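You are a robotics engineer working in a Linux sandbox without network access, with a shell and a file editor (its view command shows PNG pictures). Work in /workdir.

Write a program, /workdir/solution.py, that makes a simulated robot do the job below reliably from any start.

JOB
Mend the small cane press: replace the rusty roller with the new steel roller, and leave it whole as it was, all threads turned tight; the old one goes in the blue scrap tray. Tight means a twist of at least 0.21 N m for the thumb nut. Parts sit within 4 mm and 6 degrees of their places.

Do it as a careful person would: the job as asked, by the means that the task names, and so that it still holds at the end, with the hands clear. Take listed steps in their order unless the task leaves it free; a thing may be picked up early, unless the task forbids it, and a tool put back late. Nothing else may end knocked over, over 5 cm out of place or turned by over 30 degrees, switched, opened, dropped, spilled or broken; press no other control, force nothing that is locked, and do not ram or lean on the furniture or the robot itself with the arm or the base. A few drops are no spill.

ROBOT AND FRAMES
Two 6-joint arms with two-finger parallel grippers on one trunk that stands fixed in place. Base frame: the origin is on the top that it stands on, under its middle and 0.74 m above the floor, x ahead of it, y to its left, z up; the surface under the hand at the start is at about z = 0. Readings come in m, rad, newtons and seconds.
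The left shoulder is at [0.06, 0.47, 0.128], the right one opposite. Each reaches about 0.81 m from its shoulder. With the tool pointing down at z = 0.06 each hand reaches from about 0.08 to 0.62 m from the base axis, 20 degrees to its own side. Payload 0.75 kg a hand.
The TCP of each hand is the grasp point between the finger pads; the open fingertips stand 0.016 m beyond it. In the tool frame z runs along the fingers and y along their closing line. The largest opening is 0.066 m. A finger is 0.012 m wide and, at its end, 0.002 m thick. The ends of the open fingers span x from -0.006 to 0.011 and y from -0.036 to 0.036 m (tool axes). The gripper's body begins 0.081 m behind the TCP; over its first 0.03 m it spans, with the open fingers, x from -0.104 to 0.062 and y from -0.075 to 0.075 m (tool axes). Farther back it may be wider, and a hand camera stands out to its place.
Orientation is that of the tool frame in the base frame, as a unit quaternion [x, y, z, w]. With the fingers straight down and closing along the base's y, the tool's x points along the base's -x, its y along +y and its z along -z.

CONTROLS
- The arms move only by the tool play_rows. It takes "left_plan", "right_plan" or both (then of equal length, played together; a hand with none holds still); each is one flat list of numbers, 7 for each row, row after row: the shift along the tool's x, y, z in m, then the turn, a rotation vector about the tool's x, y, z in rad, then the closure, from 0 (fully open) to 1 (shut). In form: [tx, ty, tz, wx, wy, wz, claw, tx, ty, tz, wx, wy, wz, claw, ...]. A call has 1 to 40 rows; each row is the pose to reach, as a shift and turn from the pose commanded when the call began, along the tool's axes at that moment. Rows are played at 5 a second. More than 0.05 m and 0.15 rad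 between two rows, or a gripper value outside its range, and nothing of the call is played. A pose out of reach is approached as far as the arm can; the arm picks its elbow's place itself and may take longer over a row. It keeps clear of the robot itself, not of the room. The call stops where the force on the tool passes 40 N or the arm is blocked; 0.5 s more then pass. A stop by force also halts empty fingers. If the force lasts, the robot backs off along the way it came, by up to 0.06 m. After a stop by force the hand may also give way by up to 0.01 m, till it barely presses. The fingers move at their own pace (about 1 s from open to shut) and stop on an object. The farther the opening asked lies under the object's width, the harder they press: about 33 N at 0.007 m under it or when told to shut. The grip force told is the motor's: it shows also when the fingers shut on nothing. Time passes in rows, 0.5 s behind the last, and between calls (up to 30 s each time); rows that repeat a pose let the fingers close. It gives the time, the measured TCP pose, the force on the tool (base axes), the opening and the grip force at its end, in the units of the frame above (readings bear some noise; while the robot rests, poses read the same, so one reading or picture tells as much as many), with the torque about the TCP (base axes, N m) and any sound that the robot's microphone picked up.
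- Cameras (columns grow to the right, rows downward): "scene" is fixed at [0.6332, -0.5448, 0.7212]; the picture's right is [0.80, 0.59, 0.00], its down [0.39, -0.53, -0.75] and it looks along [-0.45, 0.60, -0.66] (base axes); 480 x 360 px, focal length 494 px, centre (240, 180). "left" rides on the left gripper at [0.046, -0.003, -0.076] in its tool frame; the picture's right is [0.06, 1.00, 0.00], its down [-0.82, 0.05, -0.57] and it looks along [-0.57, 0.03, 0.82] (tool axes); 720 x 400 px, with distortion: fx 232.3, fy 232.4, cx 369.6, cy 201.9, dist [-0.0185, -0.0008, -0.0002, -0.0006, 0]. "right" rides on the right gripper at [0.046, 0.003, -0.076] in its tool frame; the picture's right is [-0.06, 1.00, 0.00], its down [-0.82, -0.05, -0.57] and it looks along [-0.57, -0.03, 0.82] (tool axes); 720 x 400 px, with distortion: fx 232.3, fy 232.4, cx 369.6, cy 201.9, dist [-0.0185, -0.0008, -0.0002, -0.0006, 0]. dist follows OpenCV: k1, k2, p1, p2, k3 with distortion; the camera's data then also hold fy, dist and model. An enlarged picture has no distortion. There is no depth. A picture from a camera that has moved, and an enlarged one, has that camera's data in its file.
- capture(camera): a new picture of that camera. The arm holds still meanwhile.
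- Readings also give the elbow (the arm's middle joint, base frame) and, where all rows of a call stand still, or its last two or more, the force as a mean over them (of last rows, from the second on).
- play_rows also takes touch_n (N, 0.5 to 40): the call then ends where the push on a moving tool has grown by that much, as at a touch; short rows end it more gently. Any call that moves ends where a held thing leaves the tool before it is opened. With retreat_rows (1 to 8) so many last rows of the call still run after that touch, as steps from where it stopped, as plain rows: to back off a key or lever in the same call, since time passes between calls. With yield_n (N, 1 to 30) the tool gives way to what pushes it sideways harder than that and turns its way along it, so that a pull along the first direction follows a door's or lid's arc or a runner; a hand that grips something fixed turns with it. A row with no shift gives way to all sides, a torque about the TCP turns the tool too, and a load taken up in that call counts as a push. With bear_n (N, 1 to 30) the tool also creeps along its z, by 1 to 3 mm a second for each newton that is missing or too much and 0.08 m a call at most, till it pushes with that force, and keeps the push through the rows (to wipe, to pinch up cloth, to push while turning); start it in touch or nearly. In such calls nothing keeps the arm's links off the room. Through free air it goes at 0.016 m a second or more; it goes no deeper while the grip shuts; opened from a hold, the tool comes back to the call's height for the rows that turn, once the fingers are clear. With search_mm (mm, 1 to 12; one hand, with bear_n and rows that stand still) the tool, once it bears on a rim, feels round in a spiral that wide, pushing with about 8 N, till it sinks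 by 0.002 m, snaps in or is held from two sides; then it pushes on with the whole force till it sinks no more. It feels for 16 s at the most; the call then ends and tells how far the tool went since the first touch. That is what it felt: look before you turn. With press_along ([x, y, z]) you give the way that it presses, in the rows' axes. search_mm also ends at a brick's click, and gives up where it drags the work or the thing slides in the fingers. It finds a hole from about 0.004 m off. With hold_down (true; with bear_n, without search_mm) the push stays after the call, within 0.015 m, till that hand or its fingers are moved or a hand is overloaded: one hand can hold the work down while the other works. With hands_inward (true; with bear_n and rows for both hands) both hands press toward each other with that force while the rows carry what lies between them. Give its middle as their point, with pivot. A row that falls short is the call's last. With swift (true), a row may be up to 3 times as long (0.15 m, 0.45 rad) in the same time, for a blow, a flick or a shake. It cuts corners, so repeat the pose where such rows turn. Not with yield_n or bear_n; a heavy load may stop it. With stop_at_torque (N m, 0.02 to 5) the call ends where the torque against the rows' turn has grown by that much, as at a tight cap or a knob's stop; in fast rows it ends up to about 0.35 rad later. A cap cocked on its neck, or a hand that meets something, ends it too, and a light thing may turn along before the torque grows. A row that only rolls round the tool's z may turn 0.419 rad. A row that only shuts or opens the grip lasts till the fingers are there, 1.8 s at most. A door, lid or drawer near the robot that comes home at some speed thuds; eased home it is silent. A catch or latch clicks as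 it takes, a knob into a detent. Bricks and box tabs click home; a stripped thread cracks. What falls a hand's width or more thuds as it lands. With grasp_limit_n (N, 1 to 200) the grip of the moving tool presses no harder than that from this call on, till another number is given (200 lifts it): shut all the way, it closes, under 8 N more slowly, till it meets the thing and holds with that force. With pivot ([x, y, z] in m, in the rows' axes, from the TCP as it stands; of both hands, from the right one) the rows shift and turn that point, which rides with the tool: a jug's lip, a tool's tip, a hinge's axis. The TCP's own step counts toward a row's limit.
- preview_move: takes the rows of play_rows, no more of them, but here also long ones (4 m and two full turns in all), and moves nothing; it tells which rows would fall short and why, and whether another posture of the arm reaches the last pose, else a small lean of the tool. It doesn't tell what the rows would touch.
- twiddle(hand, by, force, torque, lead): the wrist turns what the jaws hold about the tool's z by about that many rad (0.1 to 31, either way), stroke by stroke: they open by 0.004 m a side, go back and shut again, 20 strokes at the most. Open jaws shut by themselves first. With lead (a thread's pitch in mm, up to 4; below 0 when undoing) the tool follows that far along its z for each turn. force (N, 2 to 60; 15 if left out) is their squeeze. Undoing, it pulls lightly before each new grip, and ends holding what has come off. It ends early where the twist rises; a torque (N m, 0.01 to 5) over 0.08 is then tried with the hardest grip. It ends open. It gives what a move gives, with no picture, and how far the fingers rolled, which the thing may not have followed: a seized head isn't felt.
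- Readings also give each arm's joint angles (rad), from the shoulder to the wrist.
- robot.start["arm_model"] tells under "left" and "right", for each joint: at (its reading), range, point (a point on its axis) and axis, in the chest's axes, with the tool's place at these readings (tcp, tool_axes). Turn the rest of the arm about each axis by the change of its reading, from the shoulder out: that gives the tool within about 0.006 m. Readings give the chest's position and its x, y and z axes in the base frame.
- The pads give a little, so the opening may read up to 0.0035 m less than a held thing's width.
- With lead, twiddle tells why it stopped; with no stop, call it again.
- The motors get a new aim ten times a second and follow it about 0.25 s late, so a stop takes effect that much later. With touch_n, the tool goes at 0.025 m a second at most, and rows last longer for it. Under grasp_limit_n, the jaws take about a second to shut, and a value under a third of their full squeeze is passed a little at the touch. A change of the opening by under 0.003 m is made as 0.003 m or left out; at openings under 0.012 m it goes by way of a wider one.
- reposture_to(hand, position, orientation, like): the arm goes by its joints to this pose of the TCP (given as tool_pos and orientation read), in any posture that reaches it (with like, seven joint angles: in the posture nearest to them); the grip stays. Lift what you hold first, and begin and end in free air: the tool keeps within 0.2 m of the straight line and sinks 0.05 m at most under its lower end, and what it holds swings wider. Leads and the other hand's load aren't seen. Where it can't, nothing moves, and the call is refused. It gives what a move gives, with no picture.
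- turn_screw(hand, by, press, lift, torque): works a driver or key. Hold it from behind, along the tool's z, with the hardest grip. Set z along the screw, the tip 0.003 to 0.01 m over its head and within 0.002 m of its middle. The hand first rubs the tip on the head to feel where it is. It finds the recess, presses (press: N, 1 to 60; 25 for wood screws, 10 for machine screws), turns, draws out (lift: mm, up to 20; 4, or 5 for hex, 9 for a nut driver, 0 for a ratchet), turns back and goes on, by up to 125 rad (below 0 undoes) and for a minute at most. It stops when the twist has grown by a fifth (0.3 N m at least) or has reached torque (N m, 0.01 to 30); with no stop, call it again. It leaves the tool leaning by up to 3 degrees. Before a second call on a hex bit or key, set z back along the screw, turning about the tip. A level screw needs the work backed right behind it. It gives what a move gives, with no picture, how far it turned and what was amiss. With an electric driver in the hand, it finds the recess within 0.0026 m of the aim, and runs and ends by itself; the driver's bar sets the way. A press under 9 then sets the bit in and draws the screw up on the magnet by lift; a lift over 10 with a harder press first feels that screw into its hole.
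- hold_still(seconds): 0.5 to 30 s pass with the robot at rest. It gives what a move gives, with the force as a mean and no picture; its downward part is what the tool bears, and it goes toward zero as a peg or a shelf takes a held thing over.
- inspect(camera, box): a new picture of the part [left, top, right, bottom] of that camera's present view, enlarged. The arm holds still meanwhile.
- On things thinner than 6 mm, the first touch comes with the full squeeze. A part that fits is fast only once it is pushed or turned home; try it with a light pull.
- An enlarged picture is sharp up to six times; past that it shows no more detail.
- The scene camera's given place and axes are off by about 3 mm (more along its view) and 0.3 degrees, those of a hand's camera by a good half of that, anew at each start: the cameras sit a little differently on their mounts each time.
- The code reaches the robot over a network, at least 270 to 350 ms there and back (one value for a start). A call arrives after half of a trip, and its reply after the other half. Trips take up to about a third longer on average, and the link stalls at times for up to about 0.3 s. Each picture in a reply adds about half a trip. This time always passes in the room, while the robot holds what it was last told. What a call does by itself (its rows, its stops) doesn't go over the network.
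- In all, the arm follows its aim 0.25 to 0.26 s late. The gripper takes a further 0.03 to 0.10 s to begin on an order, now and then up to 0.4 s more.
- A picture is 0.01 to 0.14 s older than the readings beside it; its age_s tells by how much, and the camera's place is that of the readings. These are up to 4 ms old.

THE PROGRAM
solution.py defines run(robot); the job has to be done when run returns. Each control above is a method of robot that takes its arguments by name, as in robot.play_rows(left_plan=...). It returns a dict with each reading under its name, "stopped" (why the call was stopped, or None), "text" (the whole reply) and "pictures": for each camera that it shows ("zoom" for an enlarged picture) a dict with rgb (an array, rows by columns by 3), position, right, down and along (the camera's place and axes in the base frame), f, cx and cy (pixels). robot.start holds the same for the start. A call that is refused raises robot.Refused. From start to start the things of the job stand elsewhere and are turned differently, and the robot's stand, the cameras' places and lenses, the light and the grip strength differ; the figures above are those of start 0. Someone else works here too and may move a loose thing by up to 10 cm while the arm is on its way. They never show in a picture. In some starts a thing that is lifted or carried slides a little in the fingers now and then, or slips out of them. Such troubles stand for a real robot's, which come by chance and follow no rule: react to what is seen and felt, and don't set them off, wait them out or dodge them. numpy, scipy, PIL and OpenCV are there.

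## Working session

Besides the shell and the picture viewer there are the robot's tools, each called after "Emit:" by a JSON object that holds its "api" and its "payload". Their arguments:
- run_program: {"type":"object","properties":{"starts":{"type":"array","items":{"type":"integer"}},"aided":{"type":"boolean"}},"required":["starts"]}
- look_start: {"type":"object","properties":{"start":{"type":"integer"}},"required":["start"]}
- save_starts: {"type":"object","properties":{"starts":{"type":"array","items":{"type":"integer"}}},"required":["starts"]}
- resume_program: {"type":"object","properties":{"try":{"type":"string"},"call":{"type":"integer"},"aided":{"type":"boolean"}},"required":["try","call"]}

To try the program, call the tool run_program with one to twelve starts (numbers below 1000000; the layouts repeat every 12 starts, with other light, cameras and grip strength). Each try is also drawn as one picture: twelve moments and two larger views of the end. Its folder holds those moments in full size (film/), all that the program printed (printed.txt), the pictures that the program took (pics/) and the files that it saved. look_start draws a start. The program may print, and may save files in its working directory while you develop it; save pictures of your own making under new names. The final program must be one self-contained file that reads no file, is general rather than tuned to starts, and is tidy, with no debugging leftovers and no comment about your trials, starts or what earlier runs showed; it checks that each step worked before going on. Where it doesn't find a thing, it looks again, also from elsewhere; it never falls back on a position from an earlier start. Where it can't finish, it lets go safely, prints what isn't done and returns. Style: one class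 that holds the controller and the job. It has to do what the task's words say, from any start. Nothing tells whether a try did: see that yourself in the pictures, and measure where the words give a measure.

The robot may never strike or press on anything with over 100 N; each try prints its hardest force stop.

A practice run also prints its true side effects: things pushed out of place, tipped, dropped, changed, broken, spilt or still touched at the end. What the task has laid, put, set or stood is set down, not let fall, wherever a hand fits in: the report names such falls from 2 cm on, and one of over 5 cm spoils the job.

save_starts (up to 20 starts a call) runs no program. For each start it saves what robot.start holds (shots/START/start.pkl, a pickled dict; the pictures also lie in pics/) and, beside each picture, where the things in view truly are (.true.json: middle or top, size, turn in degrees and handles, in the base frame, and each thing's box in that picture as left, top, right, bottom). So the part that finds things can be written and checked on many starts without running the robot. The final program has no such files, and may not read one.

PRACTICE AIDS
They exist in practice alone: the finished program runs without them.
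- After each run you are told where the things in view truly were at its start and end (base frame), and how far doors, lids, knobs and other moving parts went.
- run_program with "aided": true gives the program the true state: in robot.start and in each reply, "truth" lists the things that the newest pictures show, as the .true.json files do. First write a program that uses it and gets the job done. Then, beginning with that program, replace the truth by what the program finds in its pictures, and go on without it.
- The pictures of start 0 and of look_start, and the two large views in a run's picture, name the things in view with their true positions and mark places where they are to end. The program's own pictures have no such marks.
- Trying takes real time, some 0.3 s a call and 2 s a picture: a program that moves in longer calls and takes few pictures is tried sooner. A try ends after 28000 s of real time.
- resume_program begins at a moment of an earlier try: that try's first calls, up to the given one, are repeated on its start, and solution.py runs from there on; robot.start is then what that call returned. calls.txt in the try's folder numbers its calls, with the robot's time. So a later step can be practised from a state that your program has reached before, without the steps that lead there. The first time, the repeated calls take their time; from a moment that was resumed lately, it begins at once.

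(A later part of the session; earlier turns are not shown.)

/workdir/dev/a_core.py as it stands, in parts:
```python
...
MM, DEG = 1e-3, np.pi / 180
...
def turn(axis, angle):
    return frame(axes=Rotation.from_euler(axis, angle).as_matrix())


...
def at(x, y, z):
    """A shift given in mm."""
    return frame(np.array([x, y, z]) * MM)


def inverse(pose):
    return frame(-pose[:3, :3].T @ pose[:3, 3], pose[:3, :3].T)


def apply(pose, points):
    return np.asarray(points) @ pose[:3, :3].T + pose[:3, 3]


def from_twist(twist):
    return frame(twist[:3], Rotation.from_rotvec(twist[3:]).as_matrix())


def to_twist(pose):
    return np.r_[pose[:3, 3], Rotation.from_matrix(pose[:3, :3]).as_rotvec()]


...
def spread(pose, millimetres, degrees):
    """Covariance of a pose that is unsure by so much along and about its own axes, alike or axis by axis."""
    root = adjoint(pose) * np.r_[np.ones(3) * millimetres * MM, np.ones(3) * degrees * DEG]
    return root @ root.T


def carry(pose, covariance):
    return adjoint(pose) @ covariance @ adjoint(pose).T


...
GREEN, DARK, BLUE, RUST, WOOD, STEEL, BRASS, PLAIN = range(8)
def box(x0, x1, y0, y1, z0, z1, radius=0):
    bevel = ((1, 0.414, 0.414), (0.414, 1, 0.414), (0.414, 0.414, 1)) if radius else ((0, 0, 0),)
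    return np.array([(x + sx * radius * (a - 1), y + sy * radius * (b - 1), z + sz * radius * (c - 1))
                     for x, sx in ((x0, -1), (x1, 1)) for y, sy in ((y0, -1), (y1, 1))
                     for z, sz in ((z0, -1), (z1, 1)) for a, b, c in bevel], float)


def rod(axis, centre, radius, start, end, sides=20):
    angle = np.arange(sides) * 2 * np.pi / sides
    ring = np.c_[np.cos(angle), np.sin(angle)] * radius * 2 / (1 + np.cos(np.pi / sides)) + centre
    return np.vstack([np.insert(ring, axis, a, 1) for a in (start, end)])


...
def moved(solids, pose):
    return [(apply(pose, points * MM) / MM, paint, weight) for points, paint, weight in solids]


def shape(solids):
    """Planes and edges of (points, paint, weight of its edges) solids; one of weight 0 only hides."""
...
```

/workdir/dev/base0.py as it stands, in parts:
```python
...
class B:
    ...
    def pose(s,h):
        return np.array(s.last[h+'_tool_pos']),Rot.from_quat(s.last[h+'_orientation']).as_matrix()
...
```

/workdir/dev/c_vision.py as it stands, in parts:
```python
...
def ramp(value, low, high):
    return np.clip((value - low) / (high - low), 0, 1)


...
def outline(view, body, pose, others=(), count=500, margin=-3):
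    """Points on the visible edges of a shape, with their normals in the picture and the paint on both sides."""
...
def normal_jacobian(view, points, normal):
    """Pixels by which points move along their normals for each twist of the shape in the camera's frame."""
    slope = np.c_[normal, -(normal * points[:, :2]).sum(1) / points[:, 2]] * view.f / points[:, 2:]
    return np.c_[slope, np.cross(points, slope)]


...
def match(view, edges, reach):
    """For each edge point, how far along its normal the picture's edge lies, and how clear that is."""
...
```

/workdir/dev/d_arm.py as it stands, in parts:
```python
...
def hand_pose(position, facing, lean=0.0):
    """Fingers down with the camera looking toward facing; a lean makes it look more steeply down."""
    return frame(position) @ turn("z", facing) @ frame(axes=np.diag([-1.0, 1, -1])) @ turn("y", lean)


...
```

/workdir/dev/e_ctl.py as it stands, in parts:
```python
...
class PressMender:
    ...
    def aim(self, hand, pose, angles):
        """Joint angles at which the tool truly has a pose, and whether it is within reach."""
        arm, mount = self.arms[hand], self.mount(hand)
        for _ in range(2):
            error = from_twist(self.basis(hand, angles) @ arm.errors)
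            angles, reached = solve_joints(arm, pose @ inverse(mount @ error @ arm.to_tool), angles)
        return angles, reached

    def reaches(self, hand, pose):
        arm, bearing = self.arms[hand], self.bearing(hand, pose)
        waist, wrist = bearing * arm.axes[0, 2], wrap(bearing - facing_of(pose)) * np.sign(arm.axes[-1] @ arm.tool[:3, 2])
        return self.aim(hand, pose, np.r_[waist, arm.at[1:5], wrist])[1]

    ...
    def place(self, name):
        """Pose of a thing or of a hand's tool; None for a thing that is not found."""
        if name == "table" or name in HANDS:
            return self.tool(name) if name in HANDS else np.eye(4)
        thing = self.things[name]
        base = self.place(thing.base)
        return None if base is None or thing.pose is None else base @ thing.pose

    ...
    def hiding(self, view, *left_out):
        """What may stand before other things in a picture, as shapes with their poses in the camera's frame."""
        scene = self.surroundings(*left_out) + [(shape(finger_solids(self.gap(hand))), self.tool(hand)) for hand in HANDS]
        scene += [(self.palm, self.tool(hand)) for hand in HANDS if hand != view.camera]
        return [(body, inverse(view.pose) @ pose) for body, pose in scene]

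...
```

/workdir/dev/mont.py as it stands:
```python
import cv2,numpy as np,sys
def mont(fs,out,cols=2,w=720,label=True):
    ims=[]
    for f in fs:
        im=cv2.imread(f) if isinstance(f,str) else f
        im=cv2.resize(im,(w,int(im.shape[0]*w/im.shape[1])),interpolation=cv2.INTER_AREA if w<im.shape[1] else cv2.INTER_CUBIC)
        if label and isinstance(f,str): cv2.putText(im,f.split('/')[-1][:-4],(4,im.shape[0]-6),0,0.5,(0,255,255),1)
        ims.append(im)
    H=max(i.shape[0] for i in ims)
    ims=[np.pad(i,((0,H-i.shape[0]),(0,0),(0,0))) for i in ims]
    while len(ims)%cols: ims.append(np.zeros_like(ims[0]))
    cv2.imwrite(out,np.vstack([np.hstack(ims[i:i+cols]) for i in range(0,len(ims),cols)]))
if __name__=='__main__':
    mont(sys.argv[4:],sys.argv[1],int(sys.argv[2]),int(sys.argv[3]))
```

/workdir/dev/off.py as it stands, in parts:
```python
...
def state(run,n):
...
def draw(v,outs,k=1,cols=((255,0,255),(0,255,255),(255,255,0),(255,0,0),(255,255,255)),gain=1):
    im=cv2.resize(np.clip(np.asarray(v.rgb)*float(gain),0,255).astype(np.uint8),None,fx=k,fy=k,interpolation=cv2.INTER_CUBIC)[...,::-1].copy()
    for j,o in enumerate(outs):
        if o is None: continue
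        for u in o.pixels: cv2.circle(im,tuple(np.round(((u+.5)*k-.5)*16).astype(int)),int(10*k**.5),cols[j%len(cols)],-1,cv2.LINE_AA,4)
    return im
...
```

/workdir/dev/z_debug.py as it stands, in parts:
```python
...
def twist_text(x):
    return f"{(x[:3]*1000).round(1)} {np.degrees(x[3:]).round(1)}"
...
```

```bash
cd /workdir/runs; cut -c1-260 012_start3/trace.txt | tail -14; echo; cut -c1-260 012_start6/trace.txt | tail -32; echo; cut -c1-260 012_start1/trace.txt | tail -48
```

```text
[164] sight right rest fit 0.46 paint 0.95 len 1864 at [ 132.2  -271.97    4.52] yaw -3.3 off [-0.1  0.   3.1] [-0.1  0.  -0.1] [([0.127, -0.276, 0.021], 87.0, 0)]
[165] play right 3 to [  14.2 -269.7  235. ] miss [ 0.3 -0.6  0.8] [-0.4  0.  -0.1] q [-5.  6. -1.  2.  2. -7.] F [-3.8, -4.2, -6.4] gap 31.5
[166] play right 15 to [ -81.9 -224.3  204.5] miss [-0.8 -0.6 -1. ] [ 0.4 -0.4 -0.1] q [ 4.  1. -4. -9.  5.  2.] F [0.9, -1.0, 3.6] gap 31.5
[167] sight right rest fit 0.60 paint 0.91 len 1387 at [ 131.58 -269.43    0.28] yaw -3.3 off [-0.8  2.5 -4.2] [-0.   0.1  0. ] [([0.127, -0.276, 0.021], 87.0, 0)]
[169] play right 2 to [ -80.7 -224.2  235. ] miss [0.7 0.5 2.4] [ 0.1  0.1 -0.1] q [ 3.  1.  7.  1. -6.  2.] F [1.4, -4.9, -5.7] gap 63.3
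[170] play right 11 to [  0.1 -37.  235. ] miss [-0.5  0.1  1.4] [-0.2  0.3  0.3] q [-0.  6. -3.  2.  4.  5.] F [-3.2, -9.7, -6.3] gap 63.3
[171] press right fit 0.76 len 2136 surprise at tool [0.4 0.1 0.4] [-0.  -0.2  0. ]
[172] play right 2 to [ -0.   3. 200.] miss [ 0.8  1.4 -0.3] [-0.1  0.6 -0.3] q [ 3.  4. -7. -2. 14. -2.] F [-2.6, -11.6, -4.3] gap 63.3
[173] play right 2 to [ -0.   3. 169.] miss [-0.8 -0.7 -1.3] [ 0.  -0.3 -0.1] q [-1. -0. -4.  0. -0. -2.] F [0.2, 2.5, 4.5] gap 63.3
[174] press right fit 0.65 len 2097 surprise at tool [0.  0.3 0.4] [ 0.1 -0.  -0. ]
[175] play right 1 to [ -0.   3. 160.] miss [ 0.4 -0.9 -0.3] [ 0.1 -0.3 -0. ] q [-2. -4.  5.  0. -5. -3.] F [-0.1, 1.0, 4.5] gap 63.3
[176] play right 7 to [ -0.   3. 124.] miss [-0.8 -0.7 -2.3] [-0.  -0.   0.2] q [ -1.   1. -10.   0.   8.   3.] F [0.9, 1.8, 4.4] gap 63.3
[178]    * play_rows t=375 ['stopped in row 6 (right hand): the held thing left the tool; the commanded pose is now the measured one'] stopped in row 6 (right hand): the held thing left the tool; the commanded pose is now the measured one
[178] play right 5 to [  0.4   3.5 155. ] miss [1.3 0.8 2. ] [-0.2 -0.  -0.1] q [-0. -3. 12.  3. -8. -2.] F [-1.8, -3.5, -2.2] gap 0.0

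[166] play right 3 to [  29.1 -220.1  235. ] miss [-0.  -3.3 -2.8] [ 0.1 -0.4 -0.1] q [-10.   4. -13.   4.   3. -11.] F [-0.2, 0.7, -6.2] gap 31.6
[167] play right 5 to [  90.7 -220.4  201.9] miss [ 3.2 -0.   0.7] [-0.1 -0.2  0.3] q [-12.   1.   2.   5.  -1.  -6.] F [-7.2, -6.4, -4.3] gap 31.6
[168] sight right rest fit 0.52 paint 0.95 len 1824 at [ 244.15 -184.26    5.17] yaw 10.5 off [-0.2  0.   3.3] [-0.   0.  -0.1] [([0.244, -0.191, 0.021], 101.0, 0)]
[169] play right 3 to [  92.6 -222.6  235. ] miss [-0.   0.1  0.7] [ 0.2 -0.1 -0. ] q [-0. -2.  5.  1. -6. -1.] F [0.4, 0.8, -7.2] gap 31.6
[170] play right 15 to [ -15.2 -199.4  205.2] miss [-1.5  1.1 -4.3] [ 0.1 -0.5 -0.6] q [  5.   0. -15.  -5.   8.  -5.] F [6.0, 8.6, 2.7] gap 31.6
[171] sight right rest fit 0.61 paint 0.90 len 1429 at [ 243.17 -181.68    1.01] yaw 10.7 off [-0.5  2.7 -4.2] [ 0.  -0.   0.1] [([0.244, -0.191, 0.021], 101.0, 0)]
[173] play right 2 to [ -14.8 -197.9  235. ] miss [ 1.4 -0.4  3.1] [0.1 0.2 0.5] q [ 0. -3. 13. -0. -8.  9.] F [0.4, 0.8, -6.7] gap 63.6
[174] play right 8 to [ -0. -37. 235.] miss [-0.6 -1.1  0.3] [0.1 0.5 0.3] q [ -0.  10. -14.  -4.  11.   5.] F [-5.3, -15.3, -8.0] gap 63.6
[175] press right fit 0.77 len 2122 surprise at tool [ 0.4 -0.1  0.3] [-0.  -0.2  0. ]
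[176] play right 2 to [  0.   3. 200.] miss [-2.5 -2.8  1.7] [ 0.2 -0.2  0.3] q [ -3.  11. -12.  -3.  -3.   1.] F [0.1, -0.7, 2.4] gap 63.6
[177] play right 2 to [  0.   3. 169.] miss [1.9 0.4 2.3] [-0.1  0.8 -0. ] q [ 1.  3.  3. -3.  7.  0.] F [6.5, 18.8, 3.1] gap 63.6
[178] press right fit 0.72 len 2095 surprise at tool [-0.1 -0.2  0.3] [-0.  -0.1  0. ]
[179] play right 1 to [  0.   3. 160.] miss [ 0.1 -0.7  0. ] [ 0.1 -0.1 -0. ] q [-1. -2.  4. -2. -4. -1.] F [5.2, 17.4, 3.8] gap 63.6
[180] play right 6 to [  0.   3. 124.] miss [-0.  -1.  -6.6] [ 0.3 -0.3 -0.1] q [ -0.  -7. -11.  -4.  11.  -2.] F [0.2, 2.1, 5.3] gap 63.6
[181] play right 1 to [  0.   3. 124.] miss [ 0.5 -1.1 -1.5] [ 0.3 -0.3 -0.1] q [-1. -7.  6. -4. -6. -3.] F [1.5, 2.7, 4.4] gap 63.6
[183] play right 5 to [  0.4   1.9 154.1] miss [1.2 0.3 9.1] [-0.2  0.8  0.1] q [  0.   8.  16.  -2. -10.   3.] F [-0.9, -1.2, -12.4] gap 43.5
[184] play right 10 to [  0.4   1.9 235. ] miss [-0.2 -0.3 -0.1] [-0.2  0.6  0.1] q [ -1.  16. -27.   1.  22.   2.] F [-7.3, -21.3, -16.1] gap 43.5
[185] held top roller fit 0.82 len 787 change [ 1.3  0.  -0.6] [-0.2  0.3  0. ] now [ 0.2 -0.  -0.5] [-0.6  0.6  0. ] at [  0.4  -1.5 227.7] [([0.221, 0.003, 0.227], 90.0, 1)]
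[185] checkpoint top held t=384 cpu 34
[186] play right 9 to [ -58.3 -242.6  235. ] miss [ 1.9 -1.4  1.2] [ 0.9 -1.3  0. ] q [ -9. -21.  21.   0. -28.  -9.] F [3.1, 10.5, -2.0] gap 43.5
[187] sight right rest fit 0.64 paint 0.80 len 1028 at [ 240.1  -185.67    7.11] yaw 10.8 off [-3.8 -3.4  6.1] [ 0.1 -0.5  0.1] [([0.244, -0.191, 0.021], 101.0, 0)]
[188] play right 4 to [  19.5 -190.4  235. ] miss [-0.9  2.1  4.1] [-0.7  0.5 -0.1] q [5. 7. 6. 3. 1. 3.] F [-5.9, -9.1, -11.7] gap 43.5
[189] play right 8 to [  19.5 -190.4   76.6] miss [ 0.5 -1.1 -3.8] [ 0.2 -0.1  0. ] q [-3. -7. -5. -1.  9. -2.] F [0.4, 1.2, -0.5] gap 43.5
[190] sight right rest fit 0.55 paint 0.78 len 918 at [ 244.2  -182.57    1.86] yaw 10.0 off [ 4.6  2.3 -5.3] [-0.1  0.  -0.8] [([0.244, -0.191, 0.021], 101.0, 0)]
[191] held top roller fit 0.67 len 795 change [-0.   0.   0.4] [ 0.  -0.7  0.1] now [ 0.2 -0.  -0.2] [-0.6 -0.2  0.1] at [  20.7 -194.    72.2] [([0.24, -0.189, 0.07], 101.0, 1)]
[192] play right 2 to [  23.7 -187.3   65.7] miss [0.2 0.4 1.1] [-0.5  0.1 -0.1] q [-2.  5. -2.  5.  4. -7.] F [-4.0, -8.8, -3.7] gap 43.5
[193] [([0.242, -0.185, 0.055], 100.0, 1)] [  23.8 -190.8   56.8]
[194] play right 2 to [  23.7 -187.3   57.6] miss [-1.9 -0.7 -0.9] [ 0.2 -0.2 -0.1] q [ 2.  1. -5.  0. -1.  0.] F [-0.8, 0.0, 0.1] gap 43.5
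[195] play right 2 to [  23.7 -187.3   51.5] miss [-2.2 -1.9 -3.1] [ 0.2 -0.1 -0.4] q [  1.  -0. -12.  -2.   8.  -5.] F [-0.5, -1.3, 13.2] gap 43.5
[196] play right 2 to [  23.7 -187.3   47.6] miss [-2.2 -2.  -6.9] [ 0.4 -0.4 -0.4] q [  1. -11. -13.  -0.  13.  -7.] F [-1.7, 0.0, 21.3] gap 43.5
[196] ended 6.753064290509612
[197] [([0.244, -0.183, 0.045], 101.0, 1)] [  25.8 -187.8   46.6]

[164] sight right rest fit 0.57 paint 0.95 len 1959 at [ 154.22 -296.89    5.4 ] yaw -28.1 off [ 0.3 -0.3  6. ] [ 0.   0.1 -0. ] [([0.155, -0.295, 0.021], 62.0, 0)]
[165] play right 3 to [  18.7 -307.3  235. ] miss [0.8 0.3 2.2] [-0.4  0.3  0.1] q [-3.  2.  6.  0. -0. -0.] F [-4.1, -3.1, -7.7] gap 31.5
[166] play right 15 to [ -51.4 -226.9  205.4] miss [-0.8 -0.2  0.7] [ 0.3 -0.3 -0. ] q [ 3.  2.  1. -7. -0.  2.] F [-0.1, -6.5, -3.8] gap 31.5
[167] sight right rest fit 0.73 paint 0.89 len 1405 at [ 155.65 -294.34    0.48] yaw -28.2 off [ 0.1  2.9 -4.9] [ 0.   0.1 -0.1] [([0.155, -0.295, 0.021], 62.0, 0)]
[169] play right 2 to [ -51.8 -225.8  235. ] miss [ 0.1 -0.5  0.4] [0.1 0.1 0.2] q [-2. -0.  2.  1.  1.  1.] F [-1.2, -6.9, -7.7] gap 63.4
[170] play right 14 to [ -0.1 -37.  235. ] miss [-1.2 -1.  -1.3] [-0.   0.3  0.4] q [ -1.   9. -16.  -1.  13.   6.] F [-2.5, -11.3, -6.5] gap 63.4
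[171] press right fit 0.80 len 2094 surprise at tool [0.2 0.2 0.6] [ 0.  -0.2  0. ]
[172] play right 2 to [  0.   3. 200.] miss [3.1 1.3 2.3] [-0.1  0.6 -0.4] q [ 1. -4. 14.  0.  1. -6.] F [-2.2, -13.4, -4.4] gap 63.4
[173] play right 2 to [  0.   3. 169.] miss [-2.2  0.3 -1.6] [ 0.2 -0.1 -0.2] q [  3.   5. -12.  -2.   5.  -1.] F [0.3, 1.9, 5.5] gap 63.4
[174] press right fit 0.66 len 2015 surprise at tool [0.1 0.2 0.1] [ 0.1 -0.1 -0.1]
[175] play right 2 to [  0.   3. 160.] miss [-0.1  0.3  1.8] [ 0.1 -0.  -0. ] q [ 1.  0.  6. -2. -7.  1.] F [3.2, 14.0, 3.1] gap 63.4
[176] play right 6 to [  0.   3. 124.] miss [-0.3 -0.6 -1.4] [-0.   0.2  0.2] q [-1.  3. -9. -0. 10.  3.] F [0.3, 1.7, 5.5] gap 63.4
[178] play right 5 to [  0.2   3.  154.1] miss [ 1.5  0.5 13.3] [-0.3  1.3  0.1] q [  1.  18.  18.  -1. -13.   3.] F [1.0, 2.8, -13.1] gap 43.5
[179] play right 10 to [  0.2   3.  235. ] miss [-1.7 -0.6  7.8] [-0.3  1.1  0.1] q [-0. 20. -2. -0.  3.  2.] F [-3.8, -11.8, -12.4] gap 43.5
[180] held top roller fit 0.78 len 784 change [ 1.3  0.1 -0.5] [-0.1 -0.8 -0.2] now [ 1.3  0.1 -0.4] [-0.  -1.1 -0.2] at [  0.5   0.6 220.7] [([0.171, -0.045, 0.22], 90.0, 0)]
[180] checkpoint top held t=381 cpu 30
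[181] play right 11 to [  47.7 -317.4  235. ] miss [ 2.  -1.  -1.2] [-0.8 -1.3  0.1] q [-36. -13.   4.  23.  -4. -32.] F [7.7, 5.4, -0.7] gap 43.5
[182] sight right rest fit 0.59 paint 0.97 len 1146 at [ 156.9  -298.19    6.11] yaw -28.2 off [ 2.9 -2.8  5.6] [ 0.3 -0.  -0. ] [([0.155, -0.295, 0.021], 62.0, 0)]
[183] play right 4 to [ -11.3 -243.3  235. ] miss [-0.1  1.7  2.4] [ 0.1  0.9 -0.1] q [10. 11.  1. -2.  4.  8.] F [-2.8, -6.8, -12.2] gap 43.5
[184] play right 8 to [ -11.3 -243.3   75.7] miss [-1.  -0.5 -1.6] [-0.  -0.1 -0.2] q [-3. -1. -5.  1.  5. -7.] F [-0.6, 1.6, 1.2] gap 43.5
[185] sight right rest fit 0.53 paint 0.84 len 891 at [ 155.19 -295.25    2.41] yaw -28.7 off [-2.9  1.8 -3.7] [-0.4 -0.2 -0.5] [([0.155, -0.295, 0.021], 62.0, 0)]
[186] held top roller fit 0.75 len 782 change [ 0.  -0.2 -0.4] [ 0.2  0.4 -0.1] now [ 1.3 -0.1 -0.8] [ 0.2 -0.6 -0.1] at [ -12.7 -246.6   69.5] [([0.16, -0.293, 0.067], 62.0, 0)]
[187] play right 2 to [ -13.1 -240.3   65.6] miss [-0.8  1.4  0.1] [-0.1 -0.2  0.1] q [ 5.  1. -1.  3. -3.  5.] F [1.5, -0.7, 0.8] gap 43.5
[188] [([0.157, -0.289, 0.056], 61.0, 1)] [ -15.9 -242.7   58.3]
[189] play right 2 to [ -13.1 -240.3   58.4] miss [-0.1 -0.6 -0.4] [-0.2 -0.1 -0.1] q [ -6.  -2.   0.   4.   0. -10.] F [-0.9, 0.9, 1.0] gap 43.5
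[190] play right 2 to [ -13.1 -240.3   51.9] miss [-0.6 -0.3 -1. ] [-0.1 -0.2 -0.1] q [-3. -3. -2.  1.  2. -6.] F [1.1, -0.6, 1.4] gap 43.5
[191] play right 2 to [ -13.1 -240.3   45.9] miss [-0.4 -0.2 -1.9] [-0.1 -0.2 -0.3] q [-3. -6. -3.  2.  6. -9.] F [-1.5, -0.6, 12.6] gap 43.5
[192] play right 2 to [ -13.1 -240.3   42.6] miss [-0.4 -0.3 -5.1] [-0.1 -0.2 -0.3] q [ -3. -15.  -9.   2.  21. -10.] F [-3.2, -5.4, 30.4] gap 43.5
[192] ended 0.08107591250986618
[193] [([0.158, -0.289, 0.038], 62.0, 0)] [ -14.6 -243.8   40.5]
[196] play right 10 to [ -12.9 -239.6  167.9] miss [ 1.7 -1.6 -1. ] [-0.2 -1.1  0.3] q [-11. -20.  11.   3.  -9.  -6.] F [1.9, 0.6, -6.9] gap 60.5
[197] sight right rest fit 0.54 paint 0.81 len 2735 at [ 155.7  -294.13    0.21] yaw -28.2 off [-0.1  1.2 -2.2] [0.2 0.1 0.5] [([0.155, -0.295, 0.021], 62.0, 0)]
[197] checkpoint top t=408 cpu 32
[198] play right 5 to [ -12.3 -241.6  235. ] miss [-0.2  0.4  1.6] [ 0.1  0.7 -0.4] q [ 5.  9. -1. -3.  4. -3.] F [-4.6, -5.1, -7.9] gap 60.5
[199] play right 10 to [ 109.7 -498.8  260. ] miss [-2.4 -1.3  5.4] [-1.  -1.1 -0.5] q [ 1. 14.  7. 12.  1. -6.] F [-7.2, 3.4, -3.7] gap 60.5
[201] play left 20 to [  0.2  43.  235. ] miss [-4.5 -0.9  9.8] [-1.3  1.4  0.1] q [ 15.  31. -18. -28.   6.   7.] F [-3.5, 18.7, -9.1] gap 64.0
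[202] press left fit 0.79 len 1908 surprise at tool [ 0.3 -0.3  0.3] [-0.  -0.2 -0.1]
[203] play left 2 to [  0.   3. 200.] miss [ 0.5 -0.4  0.8] [0.2 0.2 0.2] q [-1.  2. -0.  3.  4. -3.] F [-3.8, 22.7, -8.5] gap 64.0
[204] play left 5 to [  0.   3. 119.] miss [ 0.6 -0.8  1.5] [-0.2  0.5  0.2] q [ 3.  4. -2. -5.  5.  0.] F [3.9, -20.4, 2.9] gap 64.0
[205] press left fit 0.69 len 2169 surprise at tool [-0.  -0.2 -0. ] [-0.  -0.1  0. ]
[206] play left 1 to [  0.   3. 110.] miss [-0.1  0.7  1.2] [-0.2 -0.  -0.1] q [-0.  1.  3. -3. -4.  2.] F [4.0, -20.8, 1.7] gap 64.0
[207] play left 6 to [ 0.  3. 74.] miss [-1.1  2.4 -3.7] [ 0.1 -0.4 -0.2] q [-5. -2. -8.  3.  4. -2.] F [1.0, -3.2, 4.5] gap 64.0
[208] play left 1 to [ 0.  3. 74.] miss [0.6 1.4 0.7] [-0.2 -0.  -0.2] q [-2. -2.  5. -3. -5.  2.] F [1.0, -4.0, 4.8] gap 64.0
[209] play left 1 to [ 0.  3. 74.] miss [-0.1 -0.4 -0.2] [ 0.1 -0.  -0. ] q [-0. -0. -0.  3.  1. -0.] F [-2.0, 11.9, -0.9] gap 64.0
[211] play left 5 to [ -0.    2.7 104.1] miss [ 1.2 -0.2 11.7] [0.1 1.1 0.1] q [ 1. 16. 10. -2. -8. -1.] F [-1.6, 1.3, -13.2] gap 43.5
[212] play left 11 to [ -0.    2.7 194.1] miss [-0.9 -0.3  5.3] [0.2 0.6 0. ] q [ 1. 14. -7.  0.  5.  0.] F [2.1, -8.0, 1.3] gap 43.5
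[213] held rusty roller fit 0.76 len 853 change [ 1.9 -0.1 -1.5] [-0.2 -1.1 -0.1] now [ 2.2 -0.1 -1.4] [-0.4 -1.3 -0.1] at [ -0.3   1.  181.9] [([0.17, -0.047, 0.181], 90.0, 1)]
[213] checkpoint rusty held t=440 cpu 33
```

```bash
cd /workdir/dev; cat > t19.py <<'E'
from off import *
m,v=state('012_start1',2)
arm=m.arms['right']; print(arm.limits)
for lean,f in ((0,0),(-5,0),(-10,0),(-20,0)):
  for z in (.03,.075,.125,.16,.18,.2,.22,.235,.26):
    ok=[r for r in np.arange(.08,.75,.005) if m.reaches('right',hand_pose((.06,-.47+r,z),np.pi/2+f,lean*DEG))]
    a,_=m.aim('right',hand_pose((.06,-.47+ok[-1],z),np.pi/2,lean*DEG),np.r_[np.pi/2*arm.axes[0,2],arm.at[1:5],0])
    print(lean,z,'%.3f %.3f'%(ok[0],ok[-1]),a)
E
python3 t19.py
```

```text
[[-3.05  3.05]
 [-1.82  1.22]
 [ 0.03  3.11]
 [-3.05  3.05]
 [-1.83  2.2 ]
 [-3.05  3.05]]
0 0.03 0.080 0.595 [ 1.57  1.12  0.37 -0.    1.65 -0.  ]
0 0.075 0.080 0.585 [ 1.57  1.04  0.39 -0.    1.72 -0.  ]
0 0.125 0.080 0.570 [ 1.57  0.95  0.39 -0.    1.81 -0.  ]
0 0.16 0.080 0.555 [ 1.57  0.86  0.44 -0.    1.85 -0.  ]
0 0.18 0.080 0.550 [ 1.57  0.89  0.31 -0.    1.94 -0.  ]
0 0.2 0.080 0.540 [ 1.57  0.84  0.33 -0.    1.97 -0.  ]
0 0.22 0.080 0.530 [ 1.57  0.82  0.3  -0.    2.02 -0.  ]
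0 0.235 0.080 0.520 [ 1.57  0.76  0.36 -0.    2.02 -0.  ]
0 0.26 0.080 0.505 [ 1.57  0.72  0.34 -0.    2.08 -0.  ]
-5 0.03 0.080 0.610 [ 1.57  1.08  0.45 -0.    1.53 -0.  ]
-5 0.075 0.080 0.605 [ 1.57  1.1   0.27 -0.    1.69 -0.  ]
-5 0.125 0.080 0.590 [ 1.57  1.    0.29 -0.    1.77 -0.  ]
-5 0.16 0.080 0.575 [ 1.57  0.9   0.37 -0.    1.79 -0.  ]
-5 0.18 0.080 0.565 [ 1.57  0.84  0.41 -0.    1.81 -0.  ]
-5 0.2 0.080 0.555 [ 1.57  0.8   0.42 -0.    1.84 -0.  ]
-5 0.22 0.080 0.545 [ 1.57  0.77  0.41 -0.    1.88 -0.  ]
-5 0.235 0.080 0.540 [ 1.57  0.82  0.25 -0.    1.99 -0.  ]
-5 0.26 0.080 0.520 [ 1.57  0.68  0.43 -0.    1.95 -0.  ]
-10 0.03 0.080 0.630 [ 1.57  1.12  0.37  0.    1.47 -0.  ]
-10 0.075 0.080 0.620 [ 1.57  1.03  0.4   0.    1.54 -0.  ]
-10 0.125 0.080 0.605 [ 1.57  0.94  0.41  0.    1.62 -0.  ]
-10 0.16 0.080 0.595 [ 1.57  0.94  0.29  0.    1.74 -0.  ]
-10 0.18 0.080 0.585 [ 1.57  0.87  0.36  0.    1.74 -0.  ]
-10 0.2 0.080 0.575 [ 1.57  0.83  0.37  0.    1.77 -0.  ]
-10 0.22 0.080 0.565 [ 1.57  0.8   0.36  0.    1.81 -0.  ]
-10 0.235 0.080 0.555 [ 1.57  0.74  0.41  0.    1.82 -0.  ]
-10 0.26 0.080 0.540 [ 1.57  0.7   0.39  0.    1.87 -0.  ]
-20 0.03 0.080 0.665 [ 1.57  1.14  0.38  0.    1.28 -0.  ]
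-20 0.075 0.080 0.655 [ 1.57  1.04  0.42  0.    1.33 -0.  ]
-20 0.125 0.080 0.645 [ 1.57  1.03  0.26  0.    1.5  -0.  ]
-20 0.16 0.080 0.630 [ 1.57  0.91  0.38  0.    1.5  -0.  ]
-20 0.18 0.080 0.620 [ 1.57  0.85  0.44  0.    1.51 -0.  ]
-20 0.2 0.080 0.615 [ 1.57  0.89  0.28  0.    1.62 -0.  ]
-20 0.22 0.080 0.605 [ 1.57  0.85  0.29  0.    1.66 -0.  ]
-20 0.235 0.080 0.595 [ 1.57  0.78  0.37  0.    1.64 -0.  ]
-20 0.26 0.080 0.580 [ 1.57  0.73  0.38  0.    1.69 -0.  ]
```

```bash
cd /workdir/runs; ls 012_start*/s*rest*; python3 ../dev/mont.py /tmp/m.png 3 660 012_start1/s16[0-9]*rest*.jpg 012_start6/s16[0-9]*rest*.jpg 012_start6/s171*rest*.jpg 012_start1/s197*rest*.jpg 012_start6/s187*rest*.jpg 012_start6/s190*rest*.jpg
```

```text
012_start0/s007_007_rest_61.jpg
012_start0/s008_008_rest_53.jpg
012_start1/s007_007_rest_66.jpg
012_start1/s008_008_rest_49.jpg
012_start1/s161_032_rest_58.jpg
012_start1/s164_033_rest_57.jpg
012_start1/s167_034_rest_72.jpg
012_start1/s182_038_rest_58.jpg
012_start1/s185_039_rest_53.jpg
012_start1/s197_041_rest_54.jpg
012_start3/s007_007_rest_65.jpg
012_start3/s008_008_rest_64.jpg
012_start3/s161_032_rest_49.jpg
012_start3/s164_033_rest_45.jpg
012_start3/s167_034_rest_59.jpg
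012_start6/s007_007_rest_65.jpg
012_start6/s008_008_rest_58.jpg
012_start6/s165_032_rest_49.jpg
012_start6/s168_033_rest_51.jpg
012_start6/s171_034_rest_61.jpg
012_start6/s187_038_rest_63.jpg
012_start6/s190_039_rest_55.jpg
```

View /tmp/m.png

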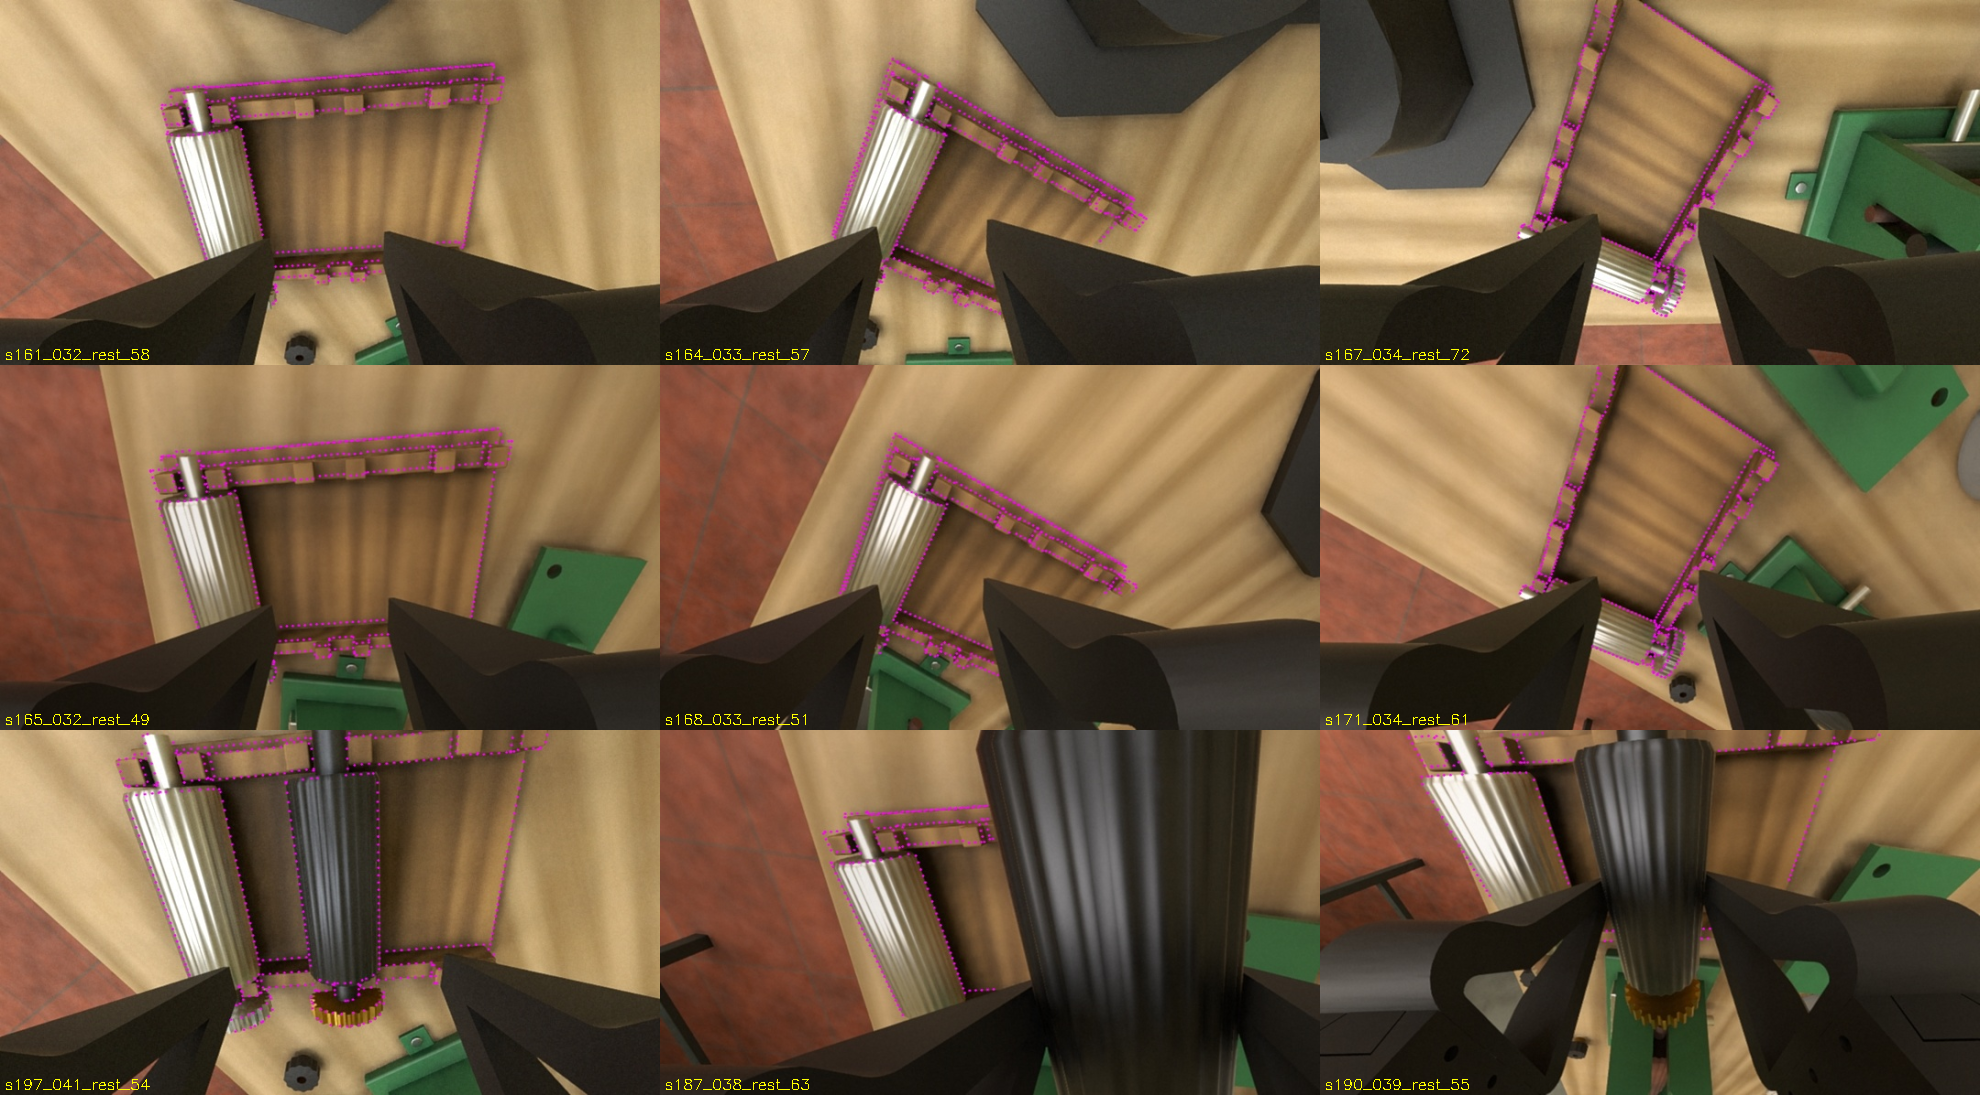

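```bash
cd /workdir/dev; cat > fitrest.py <<'E'
from off import *
TR={'012_start0':((100,-215,-24),(220,0)),'012_start1':((155,-295,-28),(170,-50)),'012_start3':((127,-276,-3),(170,-50)),'012_start6':((244,-191,11),(220,0))}
V=[]
for run,ns in (('012_start0',[8]),('012_start1',[8,161,164,167]),('012_start3',[8,161,164,167]),('012_start6',[8,165,168,171])):
    for n in ns:
        m,v=state(run,n); (x,y,a),(px,py)=TR[run]; T=m.place('press')@at(x-px,y-py,0)@turn('z',a*DEG); tc=inverse(v.pose)
        V.append(Record(v=v,guess=tc@T,pose=tc@T,cov=carry(tc,spread(T,(1,1,.3),(.1,.1,.5)))+v.doubt,oth=m.hiding(v,'rest'),T=T))
P=dict(px=105,py=68,pt=5,ri=52,ro=64,rl=100,rt=30,qi=9,qo=20,qt=41,ry=2,rz=36,bl=49,br=22,g0=68.8,g1=78.2,gr=24.5,j0=70.6,n=78)
def model(p):
    p=Record(**p); s=[(box(-p.px,p.px,-p.py,p.py,0,p.pt),WOOD,1)]
    for rail in ((p.ri,p.ro),(-p.ro,-p.ri)):
        s+=[(box(-p.rl,p.rl,*rail,p.pt,p.rt),WOOD,1)]+[(box(k+p.qi*d,k+p.qo*d,*rail,p.rt,p.qt),WOOD,1) for k in (-p.n,0,p.n) for d in (1,-1)]
    r=[(rod(1,(0,0),p.br,-p.bl,p.bl,24),STEEL,1),(rod(1,(0,0),6,-p.j0,p.g0,16),STEEL,1),(rod(1,(0,0),p.gr,p.g0,p.g1),STEEL,.3)]
    return shape(s+moved(r,at(p.n,p.ry,p.rz)))
keys=list(P); x=np.array([P[k] for k in keys],float); x0=x.copy()
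for it,reach in enumerate((7,7,5,5,4,3,3,2,2,2)):
    body=model(dict(zip(keys,x))); H=np.eye(len(x))/3**2; g=(x0-x)/3**2; blocks=[]; fits=[]
    D=[model(dict(zip(keys,x+.3*e))) for e in np.eye(len(x))]
    for w in V:
        e=outline(w.v,body,w.pose,w.oth,900); off,clear=match(w.v,e,reach)
        loc=apply(inverse(w.pose),e.points)
        # which corner pair each point lies on
        a,b=body.corners[body.edges[:,0]],body.corners[body.edges[:,1]]; d=b-a
        t=np.clip(((loc[:,None]-a)*d).sum(2)/(d*d).sum(1),0,1); dist=np.linalg.norm(a+t[...,None]*d-loc[:,None],axis=2); k=dist.argmin(1); t=t[np.arange(len(k)),k]
        Jp=normal_jacobian(w.v,e.points,e.normal); J=[]
        for B in D:
            dc=(B.corners-body.corners)/.3; mv=dc[body.edges[k,0]]*(1-t[:,None])+dc[body.edges[k,1]]*t[:,None]
            J.append(((mv@w.pose[:3,:3].T)*Jp[:,:3]).sum(1))
        J=np.array(J).T; wt=e.weight*clear/(1+(off/(.45*reach))**2)**2*min(e.step/6,1)/4
        S=np.linalg.inv(w.cov); A=Jp.T@(Jp*wt[:,None])+S; Bm=Jp.T@(J*wt[:,None]); gp=Jp.T@(wt*off)-S@to_twist(w.pose@inverse(w.guess))
        H+=J.T@(J*wt[:,None])-Bm.T@np.linalg.solve(A,Bm); g+=J.T@(wt*off)-Bm.T@np.linalg.solve(A,gp); blocks.append((A,Bm,gp))
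        fits.append((e.weight*ramp(clear,0,.5)*(np.abs(off)<.8)).sum()/e.weight.sum()); w.e=e
    dx=np.linalg.solve(H,g); x+=dx
    for w,(A,Bm,gp) in zip(V,blocks): w.pose=from_twist(np.linalg.solve(A,gp-Bm@dx))@w.pose
    print(np.array(fits),np.mean(fits))
print({k:round(float(a),1) for k,a in zip(keys,x)}); print(np.sqrt(np.diag(np.linalg.inv(H))))
for w in V: print(w.v.camera,twist_text(to_twist(inverse(w.T)@w.v.pose@w.pose)))
mont([draw(V[i].v,[V[i].e],1000/V[i].v.size[0],gain=1.3) for i in (2,4,1,9)],'/tmp/m.png',2,1000)
E
python3 fitrest.py
```

```text
[0.4  0.12 0.39 0.26 0.39 0.25 0.34 0.32 0.34 0.46 0.26 0.26 0.36] 0.3190304693178677
[0.63 0.33 0.59 0.42 0.54 0.42 0.5  0.42 0.39 0.55 0.46 0.46 0.5 ] 0.4773669486961732
[0.71 0.37 0.67 0.5  0.49 0.43 0.62 0.44 0.37 0.6  0.62 0.52 0.47] 0.5225391617475215
[0.71 0.35 0.66 0.51 0.59 0.49 0.67 0.45 0.6  0.63 0.66 0.53 0.6 ] 0.572734283314619
[0.73 0.34 0.66 0.51 0.71 0.55 0.69 0.47 0.69 0.69 0.68 0.55 0.68] 0.6112316535685199
[0.72 0.41 0.69 0.54 0.76 0.64 0.7  0.49 0.74 0.74 0.69 0.55 0.73] 0.646321321847574
[0.74 0.54 0.71 0.59 0.79 0.69 0.74 0.52 0.76 0.78 0.72 0.58 0.75] 0.6866703481672481
[0.72 0.65 0.76 0.63 0.82 0.74 0.78 0.55 0.78 0.79 0.78 0.61 0.78] 0.7227816253883302
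[0.71 0.69 0.78 0.64 0.82 0.77 0.78 0.55 0.79 0.79 0.77 0.61 0.8 ] 0.731148889406059
[0.72 0.7  0.78 0.63 0.83 0.76 0.78 0.56 0.8  0.77 0.77 0.62 0.79] 0.7309451801430508
{'px': 105.1, 'py': 70.6, 'pt': 5.4, 'ri': 53.4, 'ro': 63.0, 'rl': 99.9, 'rt': 29.4, 'qi': 9.0, 'qo': 19.9, 'qt': 40.5, 'ry': -0.1, 'rz': 34.2, 'bl': 50.6, 'br': 22.0, 'g0': 68.3, 'g1': 78.3, 'gr': 23.9, 'j0': 70.2, 'n': 78.0}
[0.15 0.12 0.33 0.09 0.1  0.3  0.33 0.15 0.14 0.32 0.21 0.32 0.2  0.08 0.73 0.65 0.43 0.3  0.11]
scene [ 0.2  1.4 -0.2] [ 0.  -0.1  0.3]
scene [ 0.9  0.7 -0.2] [-0.  -0.1  0.1]
right [0.4 2.2 0.3] [ 0.1 -0.   0.1]
right [-0.   2.   0.6] [0.1 0.  0.1]
right [0.6 2.2 0.2] [ 0.1 -0.   0.1]
scene [ 0.4  1.8 -1.4] [ 0.1 -0.1 -0.4]
right [ 0.2  2.1 -0.1] [ 0.1 -0.  -0.4]
right [-0.   2.2  0.1] [ 0.1  0.  -0.4]
right [-0.1  2.1 -0.1] [ 0.1  0.  -0.4]
scene [-0.4  2.4 -0.7] [ 0.   0.  -0.4]
right [-0.1  1.5  0.3] [ 0.1 -0.  -0.4]
right [-0.5  1.7  0.4] [ 0.1  0.  -0.4]
right [-0.2  1.8  0.2] [ 0.1  0.  -0.3]
```

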